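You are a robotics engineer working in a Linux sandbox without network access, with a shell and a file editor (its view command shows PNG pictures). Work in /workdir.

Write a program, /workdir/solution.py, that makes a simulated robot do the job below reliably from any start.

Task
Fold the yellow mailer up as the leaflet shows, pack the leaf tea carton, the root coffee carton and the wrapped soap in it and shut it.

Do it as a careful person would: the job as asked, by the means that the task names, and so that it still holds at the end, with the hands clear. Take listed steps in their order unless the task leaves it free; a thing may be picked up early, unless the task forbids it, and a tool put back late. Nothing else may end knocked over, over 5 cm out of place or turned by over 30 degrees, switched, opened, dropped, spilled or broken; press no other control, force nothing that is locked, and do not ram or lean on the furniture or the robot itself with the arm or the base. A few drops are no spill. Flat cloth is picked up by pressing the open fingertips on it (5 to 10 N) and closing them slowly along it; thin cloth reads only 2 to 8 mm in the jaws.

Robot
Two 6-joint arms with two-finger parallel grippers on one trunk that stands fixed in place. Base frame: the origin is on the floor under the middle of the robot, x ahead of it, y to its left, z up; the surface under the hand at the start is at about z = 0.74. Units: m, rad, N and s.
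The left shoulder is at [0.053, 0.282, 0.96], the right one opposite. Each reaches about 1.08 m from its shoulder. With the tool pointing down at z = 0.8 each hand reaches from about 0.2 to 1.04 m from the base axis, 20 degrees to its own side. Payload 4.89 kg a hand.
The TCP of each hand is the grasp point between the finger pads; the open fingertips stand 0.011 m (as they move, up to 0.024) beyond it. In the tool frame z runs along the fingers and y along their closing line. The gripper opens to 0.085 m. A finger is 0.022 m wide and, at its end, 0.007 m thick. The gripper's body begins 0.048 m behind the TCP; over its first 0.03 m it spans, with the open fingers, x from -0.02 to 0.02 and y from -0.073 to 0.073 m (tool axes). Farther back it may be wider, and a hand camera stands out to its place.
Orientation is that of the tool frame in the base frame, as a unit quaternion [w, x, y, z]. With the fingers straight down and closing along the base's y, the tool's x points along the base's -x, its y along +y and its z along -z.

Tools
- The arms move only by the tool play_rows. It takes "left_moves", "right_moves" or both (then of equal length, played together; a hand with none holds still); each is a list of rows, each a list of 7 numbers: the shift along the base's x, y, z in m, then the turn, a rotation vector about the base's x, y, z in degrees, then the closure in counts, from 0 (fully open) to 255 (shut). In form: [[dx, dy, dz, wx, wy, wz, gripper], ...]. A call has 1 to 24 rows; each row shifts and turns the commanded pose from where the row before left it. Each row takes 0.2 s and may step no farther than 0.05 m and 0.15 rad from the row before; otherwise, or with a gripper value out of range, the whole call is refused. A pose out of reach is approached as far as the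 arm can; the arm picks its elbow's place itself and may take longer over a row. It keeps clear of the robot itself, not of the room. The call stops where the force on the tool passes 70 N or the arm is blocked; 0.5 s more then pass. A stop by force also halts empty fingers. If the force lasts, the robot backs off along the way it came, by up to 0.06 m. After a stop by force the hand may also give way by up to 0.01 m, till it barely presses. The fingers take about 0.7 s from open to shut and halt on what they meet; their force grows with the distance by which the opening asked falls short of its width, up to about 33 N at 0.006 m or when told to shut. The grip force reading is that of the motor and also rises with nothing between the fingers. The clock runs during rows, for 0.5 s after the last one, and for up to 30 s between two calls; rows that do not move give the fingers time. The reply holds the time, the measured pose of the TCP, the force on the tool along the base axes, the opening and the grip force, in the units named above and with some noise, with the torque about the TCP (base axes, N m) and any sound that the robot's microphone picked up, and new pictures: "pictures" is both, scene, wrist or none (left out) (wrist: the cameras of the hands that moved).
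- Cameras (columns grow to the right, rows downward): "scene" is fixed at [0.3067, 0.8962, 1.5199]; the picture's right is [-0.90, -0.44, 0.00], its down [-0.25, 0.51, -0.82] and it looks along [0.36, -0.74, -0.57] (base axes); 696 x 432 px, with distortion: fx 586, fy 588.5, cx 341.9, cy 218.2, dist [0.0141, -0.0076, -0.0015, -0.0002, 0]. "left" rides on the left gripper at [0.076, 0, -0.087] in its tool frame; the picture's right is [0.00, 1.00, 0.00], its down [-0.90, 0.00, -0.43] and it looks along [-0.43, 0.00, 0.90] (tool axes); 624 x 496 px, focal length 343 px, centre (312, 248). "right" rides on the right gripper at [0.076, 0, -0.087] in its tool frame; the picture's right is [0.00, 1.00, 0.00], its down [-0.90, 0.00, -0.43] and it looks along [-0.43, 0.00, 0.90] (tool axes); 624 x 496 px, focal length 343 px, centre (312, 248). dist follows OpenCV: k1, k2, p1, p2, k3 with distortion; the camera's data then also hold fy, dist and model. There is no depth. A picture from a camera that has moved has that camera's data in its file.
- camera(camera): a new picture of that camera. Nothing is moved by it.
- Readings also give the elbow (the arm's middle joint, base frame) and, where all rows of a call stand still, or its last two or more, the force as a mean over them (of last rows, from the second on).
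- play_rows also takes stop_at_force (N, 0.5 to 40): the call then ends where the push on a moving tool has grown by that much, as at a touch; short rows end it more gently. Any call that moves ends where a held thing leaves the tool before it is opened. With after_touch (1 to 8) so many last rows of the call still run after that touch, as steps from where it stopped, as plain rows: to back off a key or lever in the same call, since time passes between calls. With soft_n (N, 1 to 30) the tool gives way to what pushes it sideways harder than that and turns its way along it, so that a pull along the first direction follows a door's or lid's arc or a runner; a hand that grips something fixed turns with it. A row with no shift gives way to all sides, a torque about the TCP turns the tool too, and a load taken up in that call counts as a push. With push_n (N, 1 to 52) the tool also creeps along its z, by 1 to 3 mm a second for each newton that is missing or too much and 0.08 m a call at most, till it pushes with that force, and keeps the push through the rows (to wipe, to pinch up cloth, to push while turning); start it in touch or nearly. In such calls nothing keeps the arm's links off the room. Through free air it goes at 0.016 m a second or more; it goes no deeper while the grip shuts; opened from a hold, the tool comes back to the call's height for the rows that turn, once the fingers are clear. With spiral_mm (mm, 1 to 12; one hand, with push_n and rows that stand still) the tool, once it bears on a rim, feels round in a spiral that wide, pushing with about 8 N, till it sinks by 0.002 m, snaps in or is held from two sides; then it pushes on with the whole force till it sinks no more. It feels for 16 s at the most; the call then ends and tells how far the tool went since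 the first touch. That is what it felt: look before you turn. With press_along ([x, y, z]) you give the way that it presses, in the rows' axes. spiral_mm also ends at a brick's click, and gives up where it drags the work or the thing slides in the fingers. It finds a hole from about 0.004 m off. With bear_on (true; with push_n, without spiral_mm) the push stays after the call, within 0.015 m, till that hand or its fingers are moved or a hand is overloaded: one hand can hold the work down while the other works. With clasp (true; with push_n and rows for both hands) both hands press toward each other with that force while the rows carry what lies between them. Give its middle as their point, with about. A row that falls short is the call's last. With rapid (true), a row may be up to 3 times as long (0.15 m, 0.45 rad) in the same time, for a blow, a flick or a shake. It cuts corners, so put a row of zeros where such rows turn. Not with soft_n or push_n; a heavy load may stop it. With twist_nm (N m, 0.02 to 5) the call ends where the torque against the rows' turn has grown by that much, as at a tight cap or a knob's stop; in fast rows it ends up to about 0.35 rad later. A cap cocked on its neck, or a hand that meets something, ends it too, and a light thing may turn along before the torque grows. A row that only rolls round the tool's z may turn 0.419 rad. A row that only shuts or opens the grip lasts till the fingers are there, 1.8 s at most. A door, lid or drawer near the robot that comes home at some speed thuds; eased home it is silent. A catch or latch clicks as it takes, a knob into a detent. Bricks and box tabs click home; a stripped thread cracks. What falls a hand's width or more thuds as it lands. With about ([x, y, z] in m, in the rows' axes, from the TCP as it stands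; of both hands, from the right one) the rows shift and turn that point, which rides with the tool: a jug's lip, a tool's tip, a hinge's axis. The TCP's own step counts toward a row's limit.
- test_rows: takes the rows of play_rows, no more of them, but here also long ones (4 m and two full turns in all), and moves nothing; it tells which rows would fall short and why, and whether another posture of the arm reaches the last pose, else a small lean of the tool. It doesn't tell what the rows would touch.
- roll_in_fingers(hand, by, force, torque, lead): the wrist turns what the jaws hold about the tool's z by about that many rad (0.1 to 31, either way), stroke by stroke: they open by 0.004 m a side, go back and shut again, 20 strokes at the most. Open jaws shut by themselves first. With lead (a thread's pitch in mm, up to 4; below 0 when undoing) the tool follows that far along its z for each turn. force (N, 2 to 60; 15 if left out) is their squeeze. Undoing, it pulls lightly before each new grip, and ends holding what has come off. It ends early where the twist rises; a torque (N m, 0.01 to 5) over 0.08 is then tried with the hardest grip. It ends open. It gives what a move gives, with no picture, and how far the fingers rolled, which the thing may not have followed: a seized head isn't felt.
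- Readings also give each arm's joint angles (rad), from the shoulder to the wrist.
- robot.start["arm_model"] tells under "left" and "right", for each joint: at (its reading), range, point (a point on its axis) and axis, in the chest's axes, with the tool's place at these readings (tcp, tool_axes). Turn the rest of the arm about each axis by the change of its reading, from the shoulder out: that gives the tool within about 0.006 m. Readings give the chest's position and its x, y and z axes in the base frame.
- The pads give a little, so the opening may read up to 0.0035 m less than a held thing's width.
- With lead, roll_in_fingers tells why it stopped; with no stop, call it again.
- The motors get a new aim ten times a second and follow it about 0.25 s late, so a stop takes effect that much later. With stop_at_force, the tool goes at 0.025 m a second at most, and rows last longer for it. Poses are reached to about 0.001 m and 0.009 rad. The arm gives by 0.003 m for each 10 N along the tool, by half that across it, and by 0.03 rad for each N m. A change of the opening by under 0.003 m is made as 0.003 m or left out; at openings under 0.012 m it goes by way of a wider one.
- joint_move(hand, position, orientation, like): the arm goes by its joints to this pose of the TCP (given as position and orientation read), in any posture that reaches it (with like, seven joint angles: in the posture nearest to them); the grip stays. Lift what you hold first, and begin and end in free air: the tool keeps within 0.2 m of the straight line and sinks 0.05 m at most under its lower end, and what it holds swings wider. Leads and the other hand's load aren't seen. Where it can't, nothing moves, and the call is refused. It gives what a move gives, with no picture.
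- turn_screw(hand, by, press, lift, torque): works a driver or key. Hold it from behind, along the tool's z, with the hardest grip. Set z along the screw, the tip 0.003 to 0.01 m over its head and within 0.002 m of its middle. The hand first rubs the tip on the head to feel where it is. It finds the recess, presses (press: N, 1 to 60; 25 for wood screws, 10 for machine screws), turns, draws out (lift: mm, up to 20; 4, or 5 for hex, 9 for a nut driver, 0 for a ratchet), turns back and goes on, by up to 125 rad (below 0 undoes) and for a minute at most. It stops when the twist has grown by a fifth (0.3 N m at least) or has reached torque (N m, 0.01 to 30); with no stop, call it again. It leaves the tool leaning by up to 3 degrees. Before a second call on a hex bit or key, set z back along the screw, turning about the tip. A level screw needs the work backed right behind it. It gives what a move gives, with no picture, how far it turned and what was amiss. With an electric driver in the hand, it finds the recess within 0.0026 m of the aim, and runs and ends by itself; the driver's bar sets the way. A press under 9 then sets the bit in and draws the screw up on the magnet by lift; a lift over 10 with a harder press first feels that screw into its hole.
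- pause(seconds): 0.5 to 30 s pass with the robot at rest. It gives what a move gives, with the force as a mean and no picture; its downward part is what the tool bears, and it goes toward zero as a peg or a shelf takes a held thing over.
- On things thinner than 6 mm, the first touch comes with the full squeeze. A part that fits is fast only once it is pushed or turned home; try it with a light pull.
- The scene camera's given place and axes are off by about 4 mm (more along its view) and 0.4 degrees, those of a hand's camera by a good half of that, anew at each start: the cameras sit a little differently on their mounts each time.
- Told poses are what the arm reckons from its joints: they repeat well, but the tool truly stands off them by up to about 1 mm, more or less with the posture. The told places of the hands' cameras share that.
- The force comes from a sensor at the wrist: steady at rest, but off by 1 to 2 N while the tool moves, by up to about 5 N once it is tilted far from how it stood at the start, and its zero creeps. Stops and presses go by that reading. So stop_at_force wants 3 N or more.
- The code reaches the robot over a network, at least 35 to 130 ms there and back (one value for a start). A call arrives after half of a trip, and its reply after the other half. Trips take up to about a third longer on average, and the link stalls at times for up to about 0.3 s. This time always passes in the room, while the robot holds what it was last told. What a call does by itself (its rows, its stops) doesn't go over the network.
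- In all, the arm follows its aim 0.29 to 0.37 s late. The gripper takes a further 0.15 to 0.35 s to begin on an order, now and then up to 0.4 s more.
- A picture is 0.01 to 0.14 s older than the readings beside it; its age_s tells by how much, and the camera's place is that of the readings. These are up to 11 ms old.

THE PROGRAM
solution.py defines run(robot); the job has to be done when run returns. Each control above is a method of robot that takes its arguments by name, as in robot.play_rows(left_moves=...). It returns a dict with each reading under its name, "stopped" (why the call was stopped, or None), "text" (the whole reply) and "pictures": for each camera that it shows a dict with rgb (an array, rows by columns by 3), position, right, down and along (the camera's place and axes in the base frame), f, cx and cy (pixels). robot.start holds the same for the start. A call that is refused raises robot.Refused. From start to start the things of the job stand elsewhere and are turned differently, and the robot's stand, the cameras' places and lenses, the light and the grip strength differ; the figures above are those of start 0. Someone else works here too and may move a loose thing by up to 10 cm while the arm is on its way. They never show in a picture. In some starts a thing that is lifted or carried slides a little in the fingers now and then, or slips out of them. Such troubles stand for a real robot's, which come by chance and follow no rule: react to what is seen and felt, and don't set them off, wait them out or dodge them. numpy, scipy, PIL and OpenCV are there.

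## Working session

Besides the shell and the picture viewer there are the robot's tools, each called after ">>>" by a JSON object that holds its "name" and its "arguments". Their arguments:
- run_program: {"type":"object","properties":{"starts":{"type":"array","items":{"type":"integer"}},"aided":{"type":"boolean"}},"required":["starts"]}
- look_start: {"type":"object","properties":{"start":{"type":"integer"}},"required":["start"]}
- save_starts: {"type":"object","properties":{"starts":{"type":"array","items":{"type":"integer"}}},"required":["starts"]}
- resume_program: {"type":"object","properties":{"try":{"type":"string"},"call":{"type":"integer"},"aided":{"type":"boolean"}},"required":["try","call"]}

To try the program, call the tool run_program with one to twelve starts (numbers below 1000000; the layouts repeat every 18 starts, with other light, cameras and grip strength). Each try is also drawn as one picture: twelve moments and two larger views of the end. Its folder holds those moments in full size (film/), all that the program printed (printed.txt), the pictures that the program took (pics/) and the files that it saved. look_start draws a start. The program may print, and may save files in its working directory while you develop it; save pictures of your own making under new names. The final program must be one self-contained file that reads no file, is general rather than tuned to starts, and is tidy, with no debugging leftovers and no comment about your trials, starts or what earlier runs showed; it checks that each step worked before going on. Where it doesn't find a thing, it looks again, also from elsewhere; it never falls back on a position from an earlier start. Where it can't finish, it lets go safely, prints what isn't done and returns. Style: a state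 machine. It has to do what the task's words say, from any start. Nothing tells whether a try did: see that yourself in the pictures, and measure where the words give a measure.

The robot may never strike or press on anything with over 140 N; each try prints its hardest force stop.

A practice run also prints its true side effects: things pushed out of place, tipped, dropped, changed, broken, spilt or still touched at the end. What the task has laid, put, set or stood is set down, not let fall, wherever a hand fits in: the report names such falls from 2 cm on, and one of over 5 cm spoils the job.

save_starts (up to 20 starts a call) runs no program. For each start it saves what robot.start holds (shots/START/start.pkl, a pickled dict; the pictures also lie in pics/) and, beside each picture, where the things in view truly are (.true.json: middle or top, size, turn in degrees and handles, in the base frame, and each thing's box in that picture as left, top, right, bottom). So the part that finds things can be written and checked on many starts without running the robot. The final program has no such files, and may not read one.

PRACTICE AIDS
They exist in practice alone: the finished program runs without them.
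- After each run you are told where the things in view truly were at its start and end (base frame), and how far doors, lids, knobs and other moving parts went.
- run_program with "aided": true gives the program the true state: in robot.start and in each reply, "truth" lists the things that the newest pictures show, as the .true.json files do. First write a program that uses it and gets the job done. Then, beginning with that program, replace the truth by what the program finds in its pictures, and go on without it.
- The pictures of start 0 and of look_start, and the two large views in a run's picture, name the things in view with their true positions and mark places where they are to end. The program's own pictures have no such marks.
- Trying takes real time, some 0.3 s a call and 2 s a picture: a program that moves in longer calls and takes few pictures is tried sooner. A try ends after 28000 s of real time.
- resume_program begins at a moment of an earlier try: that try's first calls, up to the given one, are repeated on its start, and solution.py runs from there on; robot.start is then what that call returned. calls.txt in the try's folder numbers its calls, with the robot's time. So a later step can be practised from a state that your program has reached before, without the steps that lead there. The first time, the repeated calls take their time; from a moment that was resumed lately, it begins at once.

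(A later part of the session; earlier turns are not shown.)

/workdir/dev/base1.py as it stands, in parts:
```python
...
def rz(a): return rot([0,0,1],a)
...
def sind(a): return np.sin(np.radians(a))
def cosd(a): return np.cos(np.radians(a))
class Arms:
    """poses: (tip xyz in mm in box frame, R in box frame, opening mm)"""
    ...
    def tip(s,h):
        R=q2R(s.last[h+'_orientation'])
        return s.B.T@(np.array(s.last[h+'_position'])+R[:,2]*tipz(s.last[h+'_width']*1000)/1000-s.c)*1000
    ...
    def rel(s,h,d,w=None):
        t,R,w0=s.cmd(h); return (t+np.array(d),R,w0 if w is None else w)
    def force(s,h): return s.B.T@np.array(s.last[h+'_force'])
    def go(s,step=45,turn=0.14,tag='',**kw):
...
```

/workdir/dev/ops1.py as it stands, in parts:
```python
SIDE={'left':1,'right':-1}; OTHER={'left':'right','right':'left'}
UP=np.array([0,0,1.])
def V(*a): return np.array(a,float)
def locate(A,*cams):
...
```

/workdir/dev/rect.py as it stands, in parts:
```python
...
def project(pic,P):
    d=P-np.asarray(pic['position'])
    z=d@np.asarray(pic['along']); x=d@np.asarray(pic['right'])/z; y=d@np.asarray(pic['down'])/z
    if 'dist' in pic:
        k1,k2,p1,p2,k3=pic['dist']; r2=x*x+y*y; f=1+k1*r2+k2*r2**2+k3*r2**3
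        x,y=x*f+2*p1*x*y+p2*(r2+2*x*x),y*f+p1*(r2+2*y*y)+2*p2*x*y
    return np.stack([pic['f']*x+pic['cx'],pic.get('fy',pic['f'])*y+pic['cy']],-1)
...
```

```bash
cd /workdir
cat >> dev/ops1.py <<'EOF'
def spin_lift(A,h,hinge,out,edge,n,t,w,push,sx=1,lean=35,rise=18):
    """n: outward normal of the edge, t: lean direction along it. sx=+1: camera ends on the panel's side"""
    z=-(UP*cosd(lean)+t*sind(lean)); low=t*cosd(lean)-UP*sind(lean)
    x=-sx*n; Rf=np.column_stack([x,np.cross(z,x),z]); sy=np.sign(Rf[:,1]@low)
    corner=V(11*sx,-sy*(w/2+4.7),0)
    def Rs(sig): return Rf@rz(sx*sy*(90-sig))
    def pose(c,sig): return (c-Rs(sig)@corner,Rs(sig),w)
    s0=0
    A.go(**{h:[pose(edge+15*n+30*UP,s0),pose(edge+7*n+5*UP,s0)]},tag=None); f0=A.force(h)
    A.go(**{h:pose(edge+7*n-3*UP,s0)},step=3,tag='down')
    c=edge.copy(); c[2]=(A.tip(h)+Rs(s0)@corner)[2]-0.9
    d=1.5
    for i in range(6):
        A.go(**{h:pose(c-d*n,s0)},step=3,tag=f'in{d:.1f}')
        f=(A.force(h)-f0)@n
        if f>push-1: break
        d+=np.clip((push-f)/2.5,1,2.5)
    L=(edge-hinge)@out-d*(n@out); c=c-d*n
    def arc(a): return c+out*L*(cosd(a)-1)+UP*L*sind(a)
    a1=np.degrees(np.arcsin(rise/L))
    A.go(**{h:[pose(arc(a1*sind(s)),s) for s in np.linspace(7.5,90,12)]},tag='spun',pictures='wrist')
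    return pose,arc,a1
EOF
cat dev/base1.py dev/ops1.py > solution.py; cat >> solution.py <<'EOF'
def run(robot):
    A=Arms(robot); locate(A,'scene')
    h='left'; s=SIDE[h]; o=OTHER[h]
    n=V(0.949,0.316*s,0); t=V(-0.316,0.949*s,0)
    A.go(**{o:A.rel(o,[0,0,-5])})
    pose,arc,a1=spin_lift(A,h,V(54,0,0),V(1,0,0),V(210,97*s,0),n,t,8,10)
    for part in np.array_split(np.arange(a1+2,61,2),5):
        A.go(**{h:[pose(arc(a),95) for a in part]},tag=f'arc{part[-1]:.0f}',pictures='wrist')
EOF
```

```text
(no output)
```

>>> {"name": "resume_program", "arguments": {"try": "runs/013_start10", "call": 4, "aided": true}}

```text
start 10: the program ran to its end; ended at 31 s after 15 calls; force stops 0; side effects: gift box is still touched; gift box left dust is still touched; picture: runs/016_start10/film.png
truly, at the start (base frame, m): yellow mailer middle [0.772, 0.152, 0.741], turned -85.0 degrees; leaf tea carton middle [0.992, 0.375, 0.75], turned 24.0 degrees; yellow mailer inside top [0.776, 0.153, 0.743], turned -85.0 degrees; root coffee carton middle [0.789, -0.168, 0.75], turned -173.0 degrees; wrapped soap middle [0.947, -0.05, 0.749], turned -126.0 degrees; yellow mailer left front ear middle [0.679, 0.263, 0.741], turned to -0.0 degrees (shut 90.0, open 0.0); crank knob middle [0.772, -0.325, 0.754], turned -90.0 degrees; yellow mailer left wall top middle [0.758, 0.315, 0.741], turned to 0.0 degrees (shut 90.0, open 0.0); yellow mailer left outer wall middle [0.761, 0.281, 0.741], turned to -0.0 degrees (shut 90.0, open 0.0); yellow mailer left inner wall middle [0.755, 0.348, 0.741], turned to 0.0 degrees (shut 90.0, open 0.0); yellow mailer front wall middle [0.688, 0.145, 0.741], turned to 0.0 degrees (shut 90.0, open 0.0); mill drawer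 middle [0.753, -0.405, 0.758], turned -90.0 degrees; yellow mailer right inner wall middle [0.789, -0.043, 0.741], turned to 0.0 degrees (shut 90.0, open 0.0); yellow mailer left back ear middle [0.844, 0.278, 0.741], turned to 0.0 degrees (shut 90.0, open 0.0); knurled nut middle [0.862, -0.325, 0.748], turned -90.0 degrees; yellow mailer right front ear middle [0.699, 0.027, 0.741], turned to -0.0 degrees (shut 90.0, open 0.0)
truly, at the end (base frame, m): yellow mailer middle [0.768, 0.153, 0.741], turned -83.0 degrees; leaf tea carton middle [0.992, 0.375, 0.75], turned 24.0 degrees; yellow mailer inside top [0.772, 0.153, 0.743], turned -83.0 degrees; root coffee carton middle [0.789, -0.168, 0.75], turned -173.0 degrees; wrapped soap middle [0.947, -0.05, 0.749], turned -126.0 degrees; yellow mailer front wall middle [0.685, 0.143, 0.742], turned to 0.0 degrees (shut 90.0, open 0.0); yellow mailer left lid wing middle [0.872, 0.275, 0.823], turned to 9.1 degrees (shut 90.0, open 0.0); yellow mailer right front ear middle [0.699, 0.025, 0.742], turned to 0.0 degrees (shut 90.0, open 0.0); yellow mailer tuck flap middle [0.907, 0.169, 0.898], turned to -0.0 degrees (shut 90.0, open 0.0); yellow mailer right outer wall middle [0.783, 0.025, 0.742], turned to 0.1 degrees (shut 90.0, open 0.0); yellow mailer back wall middle [0.849, 0.162, 0.756], turned to 28.6 degrees (shut 90.0, open 0.0); yellow mailer lid middle [0.888, 0.167, 0.822], turned to 47.3 degrees (shut 90.0, open 0.0); yellow mailer left back ear middle [0.834, 0.28, 0.755], turned to 0.0 degrees (shut 90.0, open 0.0); yellow mailer left front ear middle [0.672, 0.261, 0.742], turned to 0.0 degrees (shut 90.0, open 0.0); yellow mailer right wall top middle [0.787, -0.009, 0.742], turned to 0.0 degrees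 (shut 90.0, open 0.0); yellow mailer left outer wall middle [0.754, 0.281, 0.742], turned to 0.1 degrees (shut 90.0, open 0.0)
truly, parts that move: yellow mailer left front ear turns from 90 (shut) to 0 (open) degrees: -0 at the start, -0 to -0 on the way, 0 at the end; yellow mailer left wall top turns from 90 (shut) to 0 (open) degrees: 0 at the start, 0 to 0 on the way, 0 at the end; yellow mailer left outer wall turns from 90 (shut) to 0 (open) degrees: -0 at the start, -0 to 0.1 on the way, 0.1 at the end; yellow mailer left inner wall turns from 90 (shut) to 0 (open) degrees: 0 at the start, 0 to 0 on the way, 0 at the end; yellow mailer front wall turns from 90 (shut) to 0 (open) degrees: 0 at the start, 0 to 0 on the way, 0 at the end; yellow mailer right inner wall turns from 90 (shut) to 0 (open) degrees: 0 at the start, 0 to 0 on the way, 0 at the end; yellow mailer left back ear turns from 90 (shut) to 0 (open) degrees: 0 at the start, 0 to 0 on the way, 0 at the end; yellow mailer right front ear turns from 90 (shut) to 0 (open) degrees: -0 at the start, -0 to -0 on the way, 0 at the end
       ([0.772, 0.152, 0.741], -85.0, 0) 
  1            R [-29.7, -18.9, 10.2] F[-5.9, -5.9, 32.1] w85.5
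  3 down       L [228.0, 94.1, 6.3] F[-2.5, -0.2, 4.6] w8.1
  4 in1.5      L [220.8, 92.1, 6.4] F[3.3, 1.9, 0.0] w8.1
  5 in4.0      L [218.7, 91.2, 6.4] F[3.9, 1.7, 0.7] w8.4
  6 in6.4      L [217.0, 90.5, 6.3] F[4.2, 1.7, 0.8] w8.7
  7 in8.6      L [215.2, 89.9, 6.3] F[4.6, 1.5, 0.7] w8.7
  8 in10.7     L [213.8, 89.6, 6.2] F[9.7, 1.2, 0.1] w9.3
  9 spun       L [212.2, 109.2, 12.8] F[16.7, 8.1, -0.1] w8.7
       ([0.768, 0.153, 0.741], -83.0, 0) BW=2 LLW=6 L=4
 10 arc19      L [204.1, 109.7, 44.1] F[15.6, 8.7, 2.4] w8.7
       ([0.768, 0.153, 0.741], -83.0, 0) BW=7 LLW=12 L=16
 11 arc29      L [191.5, 108.9, 65.7] F[7.5, 9.1, 1.1] w9.3
       ([0.768, 0.153, 0.741], -83.0, 0) BW=8 LLW=12 L=31
 12 arc39      L [175.7, 107.6, 85.1] F[4.1, 6.4, -0.2] w8.7
       ([0.768, 0.153, 0.741], -83.0, 0) BW=12 LLW=10 L=39
 13 arc49      L [157.2, 105.7, 102.5] F[1.6, 2.6, -2.4] w8.4
       ([0.768, 0.153, 0.742], -83.0, 0) BW=19 LLW=9 L=46
 14 arc59      L [136.3, 105.0, 117.9] F[2.4, 0.4, -1.9] w8.1
       ([0.768, 0.153, 0.741], -83.0, 0) BW=29 LLW=9 L=47
```

```bash
cd /workdir && ls runs dev tmp
```

```text
dev:
base0.py
base1.py
kin.py
ops1.py
rect.py

runs:
002_start0
003_start0
004_start0
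005_start0
006_start0
007_start0
008_start0
009_start0
010_start0
011_start10
012_start10
013_start10
014_start10
015_start10
016_start10

tmp:
a.png
b.png
leaf.png
scenes0.png
scenes1.png
```

```bash
cd /workdir && cat dev/base1.py && cat dev/ops1.py && cat dev/kin.py && cat dev/rect.py && tail -40 solution.py
```

```text
import numpy as np, cv2, json, pickle, time
from scipy.spatial.transform import Rotation as Rot
DOWN = np.diag([-1.,1.,-1.])
HANDS=('left','right')
def rot(axis,deg): return Rot.from_rotvec(np.radians(deg)*np.array(axis,float)/np.linalg.norm(axis)).as_matrix()
def rx(a): return rot([1,0,0],a)
def ry(a): return rot([0,1,0],a)
def rz(a): return rot([0,0,1],a)
def q2R(q): return Rot.from_quat([q[1],q[2],q[3],q[0]]).as_matrix()
def tipz(w): return 10.8+0.945*(57*np.sqrt(1-((w/2-5.2)/57)**2)-43.1)
def counts(w): return int(np.clip(round(255*(1-w/85.3)),0,255))
def sind(a): return np.sin(np.radians(a))
def cosd(a): return np.cos(np.radians(a))
class Arms:
    """poses: (tip xyz in mm in box frame, R in box frame, opening mm)"""
    def __init__(s,robot):
        s.robot=robot; s.last=robot.start; s.p={}; s.R={}; s.T={}; s.n=0
        s.w={h:s.last[h+'_width']*1000 for h in HANDS}
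        for h in HANDS:
            s.sync(h)
            if s.w[h]<4: s.w[h]=0
        s.note(s.last)
    def sync(s,h):
        s.p[h]=np.array(s.last[h+'_position']); s.R[h]=q2R(s.last[h+'_orientation'])
    def note(s,r):
        s.last=r
        for t in r.get('truth') or []: s.T[t['name'].replace('yellow mailer ','')]=t
    def frame(s,c=None,th=None):
        if c is None:
            t=s.T['yellow mailer']; c=t['centre']; th=t['yaw']+90
        s.c=np.array([c[0],c[1],0.74]); s.B=rz(th)
    def world(s,pose):
        t,R,w=pose; R=s.B@R
        return s.c+s.B@np.array(t,float)/1000-R[:,2]*tipz(w)/1000,R,w
    def tip(s,h):
        R=q2R(s.last[h+'_orientation'])
        return s.B.T@(np.array(s.last[h+'_position'])+R[:,2]*tipz(s.last[h+'_width']*1000)/1000-s.c)*1000
    def cmd(s,h):
        return (s.B.T@(s.p[h]+s.R[h][:,2]*tipz(s.w[h])/1000-s.c)*1000,s.B.T@s.R[h],s.w[h])
    def rel(s,h,d,w=None):
        t,R,w0=s.cmd(h); return (t+np.array(d),R,w0 if w is None else w)
    def force(s,h): return s.B.T@np.array(s.last[h+'_force'])
    def go(s,step=45,turn=0.14,tag='',**kw):
        tg={h:kw.pop(h) for h in HANDS if h in kw}
        tg={h:(v if isinstance(v,list) else [v]) for h,v in tg.items()}
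        rows={h:[] for h in tg}; track={h:[] for h in tg}
        cur={h:(s.p[h],s.R[h],s.w[h]) for h in tg}; curb={h:s.cmd(h) for h in tg}
        for k in range(max(len(v) for v in tg.values())):
            nx={h:tg[h][min(k,len(tg[h])-1)] for h in tg}; n=1
            for h in tg:
                p,R,w=s.world(nx[h]); a=Rot.from_matrix(R@cur[h][1].T).magnitude()
                n=max(n,int(np.ceil((np.linalg.norm(np.array(nx[h][0])-curb[h][0]))/step-1e-6)),int(np.ceil(a/turn)),int(np.ceil((np.linalg.norm(p-cur[h][0])+0.025*a+(0.013 if w!=cur[h][2] else 0))/0.046)))
            for h in tg:
                t0,R0,w0=curb[h]; t1,R1,w1=nx[h]; rv=Rot.from_matrix(R1@R0.T).as_rotvec()
                for i in range(1,n+1):
                    f=i/n; p,R,w=s.world((t0+(np.array(t1)-t0)*f,Rot.from_rotvec(rv*f).as_matrix()@R0,w0+(w1-w0)*f))
                    rows[h].append([float(x) for x in list(p-cur[h][0])+list(np.degrees(Rot.from_matrix(R@cur[h][1].T).as_rotvec()))]+[counts(w)])
                    cur[h]=(p,R,w)
                curb[h]=(np.array(t1,float),R1,w1)
        n=len(next(iter(rows.values()))); bad=False
        for i in range(0,n,24):
            k=dict(kw)
            if i+24<n: k.pop('pictures',None)
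            s.note(s.robot.play_rows(**{h+'_moves':rows[h][i:i+24] for h in rows},**k)); s.n+=1
            odd=[l for l in s.last['text'].split('\n') if not (l.startswith(('clock','left_','right_','chest')) or 'joints allow' in l)]
            if odd: print('   !',s.n,odd)
            bad=bool(s.last['stopped']) or 'out of reach' in s.last['text']
            if bad: break
        for h in tg:
            s.p[h],s.R[h],s.w[h]=cur[h]
            if bad or 'push_n' in kw or 'soft_n' in kw: s.sync(h)
        if tag is not None: s.show(tag,list(tg))
        return s.last
    def show(s,tag='',HANDS=HANDS):
        print(f'{s.n:3d} {tag:10s}',*[f"{h[0].upper()} {np.round(s.tip(h),1).tolist()} F{np.round(s.force(h),1).tolist()} w{s.last[h+'_width']*1000:.1f}" for h in HANDS])
        if s.last.get('pictures'): s.angles()
    def angles(s,rs=None):
        ab=lambda n:''.join(w[0] for w in n.split()[2:]).upper()
        T={t['name']:t for r in (rs or [s.last]) for t in r.get('truth') or []}
        m=T.get('yellow mailer')
        print('      ',(m['centre'],m['yaw'],m['tilt']) if m else '',' '.join(f"{ab(n)}={t['now']:.0f}" for n,t in sorted(T.items()) if abs(t.get("now",0))>0.6 and n.startswith("yellow")))
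    def look(s,*cams):
        rs=[]
        for c in cams or ('scene','left','right'):
            r=s.robot.camera(camera=c); rs.append(r)
            for t in r.get('truth') or []: s.T[t['name'].replace('yellow mailer ','')]=t
        s.angles(rs); return rs
SIDE={'left':1,'right':-1}; OTHER={'left':'right','right':'left'}
UP=np.array([0,0,1.])
def V(*a): return np.array(a,float)
def locate(A,*cams):
    rs=A.look(*cams)
    T={t['name'].replace('yellow mailer ',''):t for r in rs for t in r['truth']}
    ref={'front wall':(-54,0),'back wall':(54,0),'left outer wall':(0,98.3),'right outer wall':(0,-98.3)}
    a=[(0,0)];b=[T['yellow mailer']['centre'][:2]]
    for n,p in ref.items():
        if n in T: a.append(p); b.append(T[n]['pivot'][:2])
    for h,s in SIDE.items():
        if h+' inner wall' in T and abs(T[h+' inner wall']['handles'][0][2]-0.7415)<0.002: a.append((0,s*218.4)); b.append(T[h+' inner wall']['handles'][0][:2])
    a=np.array(a)/1000;b=np.array(b); th0=T['yellow mailer']['yaw']+90
    da=a-a.mean(0);db=b-b.mean(0)
    th=np.degrees(np.arctan2((da[:,0]*db[:,1]-da[:,1]*db[:,0]).sum(),(da*db).sum())) if len(a)>1 else th0
    th=np.clip(th,th0-.5,th0+.5)
    A.frame(b.mean(0)-rz(th)[:2,:2]@a.mean(0),th)
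def press(A,h,xy,R,w,force=32):
    low=3+11*abs(R[2,0])+(w/2+4.7)*abs(R[2,1])
    A.go(**{h:(V(*xy,low+6),R,w)},tag=None)
    A.go(**{h:(V(*xy,low-force/2.3),R,w)},step=5,tag='press')
def edge_lift(A,h,hinge,out,edge,n,R,half,to,push,shrink=0,pics=None,parts=3,ds=4):
    corner=-11*np.sign(round(R[2,0],2))*R[:,0]-4.7*np.sign(round(R[2,1],2))*R[:,1]
    p=edge+n*half-corner
    A.go(**{h:(p+7*n+5*UP,R,0)},tag=None); f0=A.force(h)
    A.go(**{h:(p+7*n-3*UP,R,0)},step=3,tag='down')
    p[2]=A.tip(h)[2]-0.9
    d=1.5
    for i in range(6):
        A.go(**{h:(p-d*n,R,0)},step=3,tag=f'in{d:.1f}')
        f=(A.force(h)-f0)@n
        if f>push-1: break
        d+=np.clip((push-f)/2.5,1,2.5)
    L=(edge-hinge)@out
    def arc(a): 
        r=L-shrink*a/to; dd=d*(n@out)
        return (p-d*n+out*((r-dd)*cosd(a)-L+dd)+UP*(r-dd)*sind(a),R,0)
    da=np.degrees(ds/L); aa=np.arange(da,to+da/2,da)
    for part in np.array_split(aa,parts):
        A.go(**{h:[arc(a) for a in part]},tag=f'arc{part[-1]:.0f}',**({'pictures':pics} if pics else {}))
def spin_lift(A,h,hinge,out,edge,n,t,w,push,sx=1,lean=35,rise=18):
    """n: outward normal of the edge, t: lean direction along it. sx=+1: camera ends on the panel's side"""
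    z=-(UP*cosd(lean)+t*sind(lean)); low=t*cosd(lean)-UP*sind(lean)
    x=-sx*n; Rf=np.column_stack([x,np.cross(z,x),z]); sy=np.sign(Rf[:,1]@low)
    corner=V(11*sx,-sy*(w/2+4.7),0)
    def Rs(sig): return Rf@rz(sx*sy*(90-sig))
    def pose(c,sig): return (c-Rs(sig)@corner,Rs(sig),w)
    s0=0
    A.go(**{h:[pose(edge+15*n+30*UP,s0),pose(edge+7*n+5*UP,s0)]},tag=None); f0=A.force(h)
    A.go(**{h:pose(edge+7*n-3*UP,s0)},step=3,tag='down')
    c=edge.copy(); c[2]=(A.tip(h)+Rs(s0)@corner)[2]-0.9
    d=1.5
    for i in range(6):
        A.go(**{h:pose(c-d*n,s0)},step=3,tag=f'in{d:.1f}')
        f=(A.force(h)-f0)@n
        if f>push-1: break
        d+=np.clip((push-f)/2.5,1,2.5)
    L=(edge-hinge)@out-d*(n@out); c=c-d*n
    def arc(a): return c+out*L*(cosd(a)-1)+UP*L*sind(a)
    a1=np.degrees(np.arcsin(rise/L))
    A.go(**{h:[pose(arc(a1*sind(s)),s) for s in np.linspace(7.5,90,12)]},tag='spun',pictures='wrist')
    return pose,arc,a1
import numpy as np, pickle
from scipy.spatial.transform import Rotation as Rot
DOWN = np.diag([-1.,1.,-1.])
def rot(axis,deg): return Rot.from_rotvec(np.radians(deg)*np.array(axis,float)/np.linalg.norm(axis)).as_matrix()
def rodr(a,t):
    K=np.array([[0,-a[2],a[1]],[a[2],0,-a[0]],[-a[1],a[0],0]])
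    return np.eye(3)+np.sin(t)*K+(1-np.cos(t))*K@K
class Kin:
    def __init__(s,start,h):
        m=start['arm_model'][h]; J=[0,1,3,4,5,6]
        s.at=np.array(m['at'])[J]; s.rng=np.array(m['range'])[J]
        c=np.array(start['chest position'])
        s.pt=np.array(m['point'])[J]+c; s.ax=np.array(m['axis'])[J]; s.ax/=np.linalg.norm(s.ax,axis=1)[:,None]
        s.tcp=np.array(m['tcp'])+c; s.R0=np.array(m['tool_axes']).T
    def fk(s,q):
        R=np.eye(3); t=np.zeros(3); P=[];A=[]
        for i in range(6):
            P.append(R@s.pt[i]+t); A.append(R@s.ax[i])
            Ri=rodr(s.ax[i],q[i]-s.at[i]); ti=s.pt[i]-Ri@s.pt[i]
            t=R@ti+t; R=R@Ri
        return R@s.tcp+t,R@s.R0,np.array(P),np.array(A)
    def ik(s,p,R,q0=None,it=60):
        q=(s.at if q0 is None else q0).copy()
        for k in range(it):
            pp,RR,P,A=s.fk(q)
            e=np.r_[p-pp,0.3*Rot.from_matrix(R@RR.T).as_rotvec()]
            if np.linalg.norm(e)<2e-5: break
            J=np.vstack([np.cross(A,pp-P).T,0.3*A.T])
            dq=J.T@np.linalg.solve(J@J.T+1e-4*np.eye(6),e)
            dq*=min(1,0.3/np.abs(dq).max())
            q=np.clip(q+dq,s.rng[:,0],s.rng[:,1])
        return q,np.linalg.norm(e)
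if __name__=='__main__':
    st=pickle.load(open('shots/0/start.pkl','rb'))
    K=Kin(st,'right')
    for tilt in (-45,-25,0,25,45):
        for z in (0.77,0.9,1.05):
            for y in (-0.2,0,0.2):
                xs=[x for x in np.arange(0.5,1.2,0.01) if K.ik(np.array([x,y,z]),rot([0,1,0],tilt)@DOWN)[1]<1e-3]
                print(tilt,z,y,round(max(xs),2) if xs else None,end=' | ')
            print()
import numpy as np, cv2, pickle
def project(pic,P):
    d=P-np.asarray(pic['position'])
    z=d@np.asarray(pic['along']); x=d@np.asarray(pic['right'])/z; y=d@np.asarray(pic['down'])/z
    if 'dist' in pic:
        k1,k2,p1,p2,k3=pic['dist']; r2=x*x+y*y; f=1+k1*r2+k2*r2**2+k3*r2**3
        x,y=x*f+2*p1*x*y+p2*(r2+2*x*x),y*f+p1*(r2+2*y*y)+2*p2*x*y
    return np.stack([pic['f']*x+pic['cx'],pic.get('fy',pic['f'])*y+pic['cy']],-1)
def rectify(pic,c,th,Xr,Yr,res,z=0.743,grid=True):
    X=np.arange(Xr[1],Xr[0],-res); Y=np.arange(Yr[1],Yr[0],-res)
    XX,YY=np.meshgrid(X,Y,indexing='ij'); cs,sn=np.cos(th),np.sin(th)
    P=np.stack([c[0]+cs*XX-sn*YY,c[1]+sn*XX+cs*YY,z+0*XX],-1)
    uv=project(pic,P).astype(np.float32)
    im=cv2.remap(np.ascontiguousarray(pic['rgb'][:,:,::-1]),uv[...,0],uv[...,1],cv2.INTER_CUBIC)
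    if grid:
        for x in range(-300,300,20):
            r=int(round((Xr[1]-x/1000)/res)); cv2.line(im,(0,r),(12,r),(0,0,255),1); cv2.putText(im,str(x),(14,r+4),0,0.4,(0,0,255))
            for y in range(-300,300,20):
                cc=int(round((Yr[1]-y/1000)/res)); cv2.circle(im,(cc,r),1,(255,0,0),-1)
        for y in range(-300,300,20):
            cc=int(round((Yr[1]-y/1000)/res)); cv2.line(im,(cc,0),(cc,12),(0,0,255),1); cv2.putText(im,str(y),(cc-12,24),0,0.4,(0,0,255))
    return im
        f=(A.force(h)-f0)@n
        if f>push-1: break
        d+=np.clip((push-f)/2.5,1,2.5)
    L=(edge-hinge)@out
    def arc(a): 
        r=L-shrink*a/to; dd=d*(n@out)
        return (p-d*n+out*((r-dd)*cosd(a)-L+dd)+UP*(r-dd)*sind(a),R,0)
    da=np.degrees(ds/L); aa=np.arange(da,to+da/2,da)
    for part in np.array_split(aa,parts):
        A.go(**{h:[arc(a) for a in part]},tag=f'arc{part[-1]:.0f}',**({'pictures':pics} if pics else {}))
def spin_lift(A,h,hinge,out,edge,n,t,w,push,sx=1,lean=35,rise=18):
    """n: outward normal of the edge, t: lean direction along it. sx=+1: camera ends on the panel's side"""
    z=-(UP*cosd(lean)+t*sind(lean)); low=t*cosd(lean)-UP*sind(lean)
    x=-sx*n; Rf=np.column_stack([x,np.cross(z,x),z]); sy=np.sign(Rf[:,1]@low)
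    corner=V(11*sx,-sy*(w/2+4.7),0)
    def Rs(sig): return Rf@rz(sx*sy*(90-sig))
    def pose(c,sig): return (c-Rs(sig)@corner,Rs(sig),w)
    s0=0
    A.go(**{h:[pose(edge+15*n+30*UP,s0),pose(edge+7*n+5*UP,s0)]},tag=None); f0=A.force(h)
    A.go(**{h:pose(edge+7*n-3*UP,s0)},step=3,tag='down')
    c=edge.copy(); c[2]=(A.tip(h)+Rs(s0)@corner)[2]-0.9
    d=1.5
    for i in range(6):
        A.go(**{h:pose(c-d*n,s0)},step=3,tag=f'in{d:.1f}')
        f=(A.force(h)-f0)@n
        if f>push-1: break
        d+=np.clip((push-f)/2.5,1,2.5)
    L=(edge-hinge)@out-d*(n@out); c=c-d*n
    def arc(a): return c+out*L*(cosd(a)-1)+UP*L*sind(a)
    a1=np.degrees(np.arcsin(rise/L))
    A.go(**{h:[pose(arc(a1*sind(s)),s) for s in np.linspace(7.5,90,12)]},tag='spun',pictures='wrist')
    return pose,arc,a1
def run(robot):
    A=Arms(robot); locate(A,'scene')
    h='left'; s=SIDE[h]; o=OTHER[h]
    n=V(0.949,0.316*s,0); t=V(-0.316,0.949*s,0)
    A.go(**{o:A.rel(o,[0,0,-5])})
    pose,arc,a1=spin_lift(A,h,V(54,0,0),V(1,0,0),V(210,97*s,0),n,t,8,10)
    for part in np.array_split(np.arange(a1+2,61,2),5):
        A.go(**{h:[pose(arc(a),95) for a in part]},tag=f'arc{part[-1]:.0f}',pictures='wrist')
```

View /workdir/start0/pics/000_scene.png

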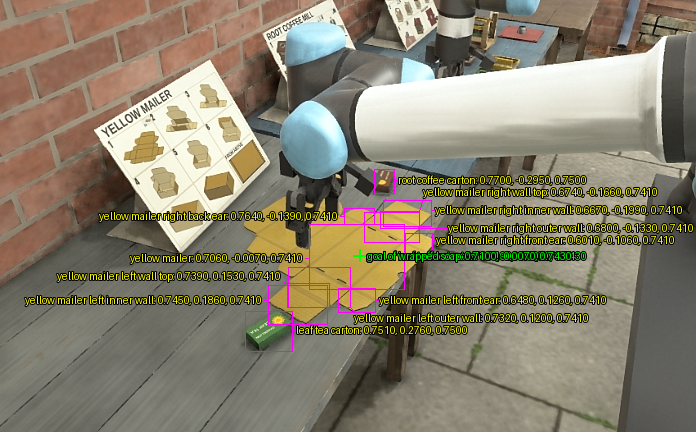

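View /workdir/tmp/leaf.png

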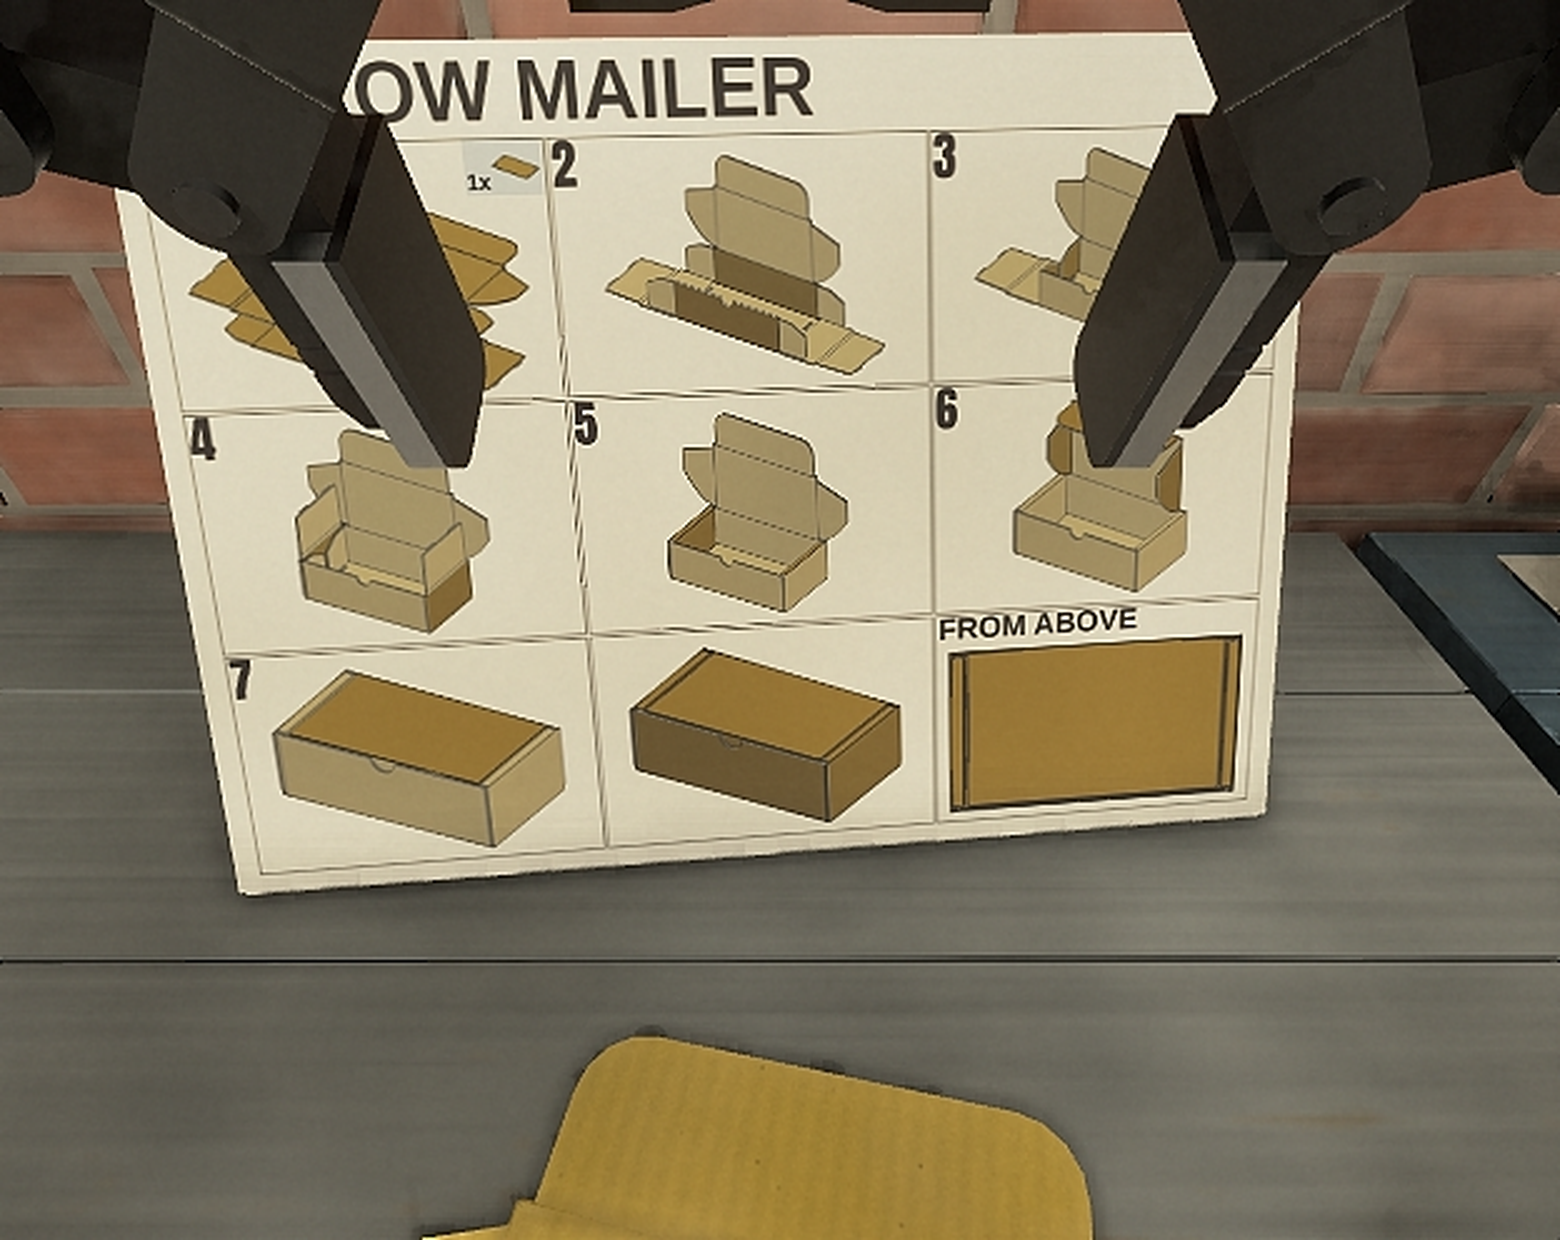

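```bash
cd /workdir && ls runs/016_start10 runs/016_start10/* | head -60 && cat runs/016_start10/printed.txt
```

```text
runs/016_start10/calls.txt
runs/016_start10/film.png
runs/016_start10/printed.txt
runs/016_start10/solution.py

runs/016_start10:
calls.txt
film
film.png
pics
printed.txt
solution.py

runs/016_start10/film:
00_0s.png
01_6s.png
02_6s.png
03_6s.png
04_12s.png
05_12s.png
06_18s.png
07_18s.png
08_24s.png
09_29s.png
10_29s.png
11_31s.png

runs/016_start10/pics:
006_scene.json
006_scene.png
017_left.json
017_left.png
018_left.json
018_left.png
020_left.json
020_left.png
021_left.json
021_left.png
022_left.json
022_left.png
024_left.json
024_left.png
       ([0.772, 0.152, 0.741], -85.0, 0) 
  1            R [-29.7, -18.9, 10.2] F[-5.9, -5.9, 32.1] w85.5
  3 down       L [228.0, 94.1, 6.3] F[-2.5, -0.2, 4.6] w8.1
  4 in1.5      L [220.8, 92.1, 6.4] F[3.3, 1.9, 0.0] w8.1
  5 in4.0      L [218.7, 91.2, 6.4] F[3.9, 1.7, 0.7] w8.4
  6 in6.4      L [217.0, 90.5, 6.3] F[4.2, 1.7, 0.8] w8.7
  7 in8.6      L [215.2, 89.9, 6.3] F[4.6, 1.5, 0.7] w8.7
  8 in10.7     L [213.8, 89.6, 6.2] F[9.7, 1.2, 0.1] w9.3
  9 spun       L [212.2, 109.2, 12.8] F[16.7, 8.1, -0.1] w8.7
       ([0.768, 0.153, 0.741], -83.0, 0) BW=2 LLW=6 L=4
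 10 arc19      L [204.1, 109.7, 44.1] F[15.6, 8.7, 2.4] w8.7
       ([0.768, 0.153, 0.741], -83.0, 0) BW=7 LLW=12 L=16
 11 arc29      L [191.5, 108.9, 65.7] F[7.5, 9.1, 1.1] w9.3
       ([0.768, 0.153, 0.741], -83.0, 0) BW=8 LLW=12 L=31
 12 arc39      L [175.7, 107.6, 85.1] F[4.1, 6.4, -0.2] w8.7
       ([0.768, 0.153, 0.741], -83.0, 0) BW=12 LLW=10 L=39
 13 arc49      L [157.2, 105.7, 102.5] F[1.6, 2.6, -2.4] w8.4
       ([0.768, 0.153, 0.742], -83.0, 0) BW=19 LLW=9 L=46
 14 arc59      L [136.3, 105.0, 117.9] F[2.4, 0.4, -1.9] w8.1
       ([0.768, 0.153, 0.741], -83.0, 0) BW=29 LLW=9 L=47
```

```bash
cd /workdir && ls shots/0 shots/0/pics && python3 -c "
import json,glob
for f in sorted(glob.glob('shots/0/pics/*.true.json')+glob.glob('shots/0/*.true.json'))[:1]:
    d=json.load(open(f)); print(type(d))
    L=d if isinstance(d,list) else d.get('things',d)
    for t in L:
        if 'mailer ' not in t['name'] or 'front wall' in t['name']: print(t)
"
```

```text
shots/0:
pics
start.pkl

shots/0/pics:
000_left.json
000_left.png
000_left.true.json
000_right.json
000_right.png
000_right.true.json
000_scene.json
000_scene.png
000_scene.true.json
<class 'dict'>
{'name': 'yellow mailer', 'centre': [0.706, -0.007, 0.741], 'size': [0.196, 0.108, 0.003], 'yaw': -101.0, 'tilt': 0, 'foot_top_z': [0.74, 0.743], 'box': [0, 154, 164, 274]}
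{'name': 'leaf tea carton', 'centre': [0.751, 0.276, 0.75], 'size': [0.075, 0.042, 0.02], 'yaw': 69.0, 'tilt': 0, 'foot_top_z': [0.74, 0.76], 'box': [294, 226, 372, 285]}
{'name': 'root coffee carton', 'centre': [0.77, -0.295, 0.75], 'size': [0.075, 0.042, 0.02], 'yaw': -79.0, 'tilt': 0, 'foot_top_z': [0.74, 0.76]}
{'name': 'wrapped soap', 'centre': [0.885, -0.233, 0.749], 'size': [0.062, 0.04, 0.018], 'yaw': 38.0, 'tilt': 0, 'foot_top_z': [0.74, 0.758]}
{'name': 'crank knob', 'centre': [0.722, -0.475, 0.754], 'size': [0.025, 0.025, 0.029], 'yaw': -90.0, 'tilt': 0, 'foot_top_z': [0.74, 0.769]}
{'name': 'mill drawer', 'centre': [0.703, -0.555, 0.758], 'size': [0.058, 0.098, 0.036], 'yaw': -90.0, 'tilt': 0, 'foot_top_z': [0.74, 0.776]}
```

```bash
cd /workdir && cat > dev/layouts.py <<'E'
import numpy as np, cv2, pickle, json, glob, sys
sys.path.insert(0,'dev')
from rect import project
tiles=[]
for s in range(18):
    st=pickle.load(open(f'shots/{s}/start.pkl','rb')); T={}
    for f in glob.glob(f'shots/{s}/pics/*.true.json'):
        for t in json.load(open(f))['things']: T[t['name']]=t
    c=T['yellow mailer']['centre']; res=0.0026
    X=np.arange(1.15,0.5,-res); Y=np.arange(c[1]+0.5,c[1]-0.5,-res)
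    XX,YY=np.meshgrid(X,Y,indexing='ij'); P=np.stack([XX,YY,0.74+0*XX],-1)
    im=np.zeros(XX.shape+(3,),np.uint8)
    for cam in ('scene','left','right'):
        pic=st['pictures'][cam]; uv=project(pic,P).astype(np.float32)
        r=cv2.remap(np.ascontiguousarray(pic['rgb'][:,:,::-1]),uv[...,0],uv[...,1],cv2.INTER_LINEAR)
        ok=(r.sum(-1)>0)&((uv[...,1]>190) if cam!='scene' else True); im[ok]=r[ok]
    def px(p): return np.stack([(Y[0]-p[:,1])/res,(X[0]-p[:,0])/res],-1).round().astype(np.int32)
    def rot(a): a=np.radians(a); return np.array([[np.cos(a),-np.sin(a)],[np.sin(a),np.cos(a)]])
    half=np.array([(-114,95),(-97,145),(-55,145),(-49,225),(49,225),(55,145),(97,145),(115,90),(164,139),(196,139),(215,85),(275,80)])/1000
    out=np.r_[half,half[::-1]*[1,-1]]
    cv2.polylines(im,[px(out@rot(T['yellow mailer']['yaw']+90).T+c[:2])],True,(0,255,255))
    for n,col in (('leaf tea carton',(0,255,0)),('root coffee carton',(0,0,255)),('wrapped soap',(255,255,255))):
        if n in T:
            t=T[n]; q=np.array([(1,1),(1,-1),(-1,-1),(-1,1)])*t['size'][:2]/2
            cv2.polylines(im,[px(q@rot(t['yaw']).T+t['centre'][:2])],True,col,2)
    cv2.putText(im,str(s),(5,20),0,0.7,(255,0,255),2)
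    for x in (0.6,0.65): cv2.line(im,(0,int((X[0]-x)/res)),(20,int((X[0]-x)/res)),(255,0,255))
    tiles.append(im[:250,:384])
tiles+= [np.zeros_like(tiles[0])]*2
cv2.imwrite('tmp/layouts.png',np.vstack([np.hstack(tiles[i:i+4]) for i in range(0,20,4)]))
E
python3 dev/layouts.py
```

```text
(no output)
```

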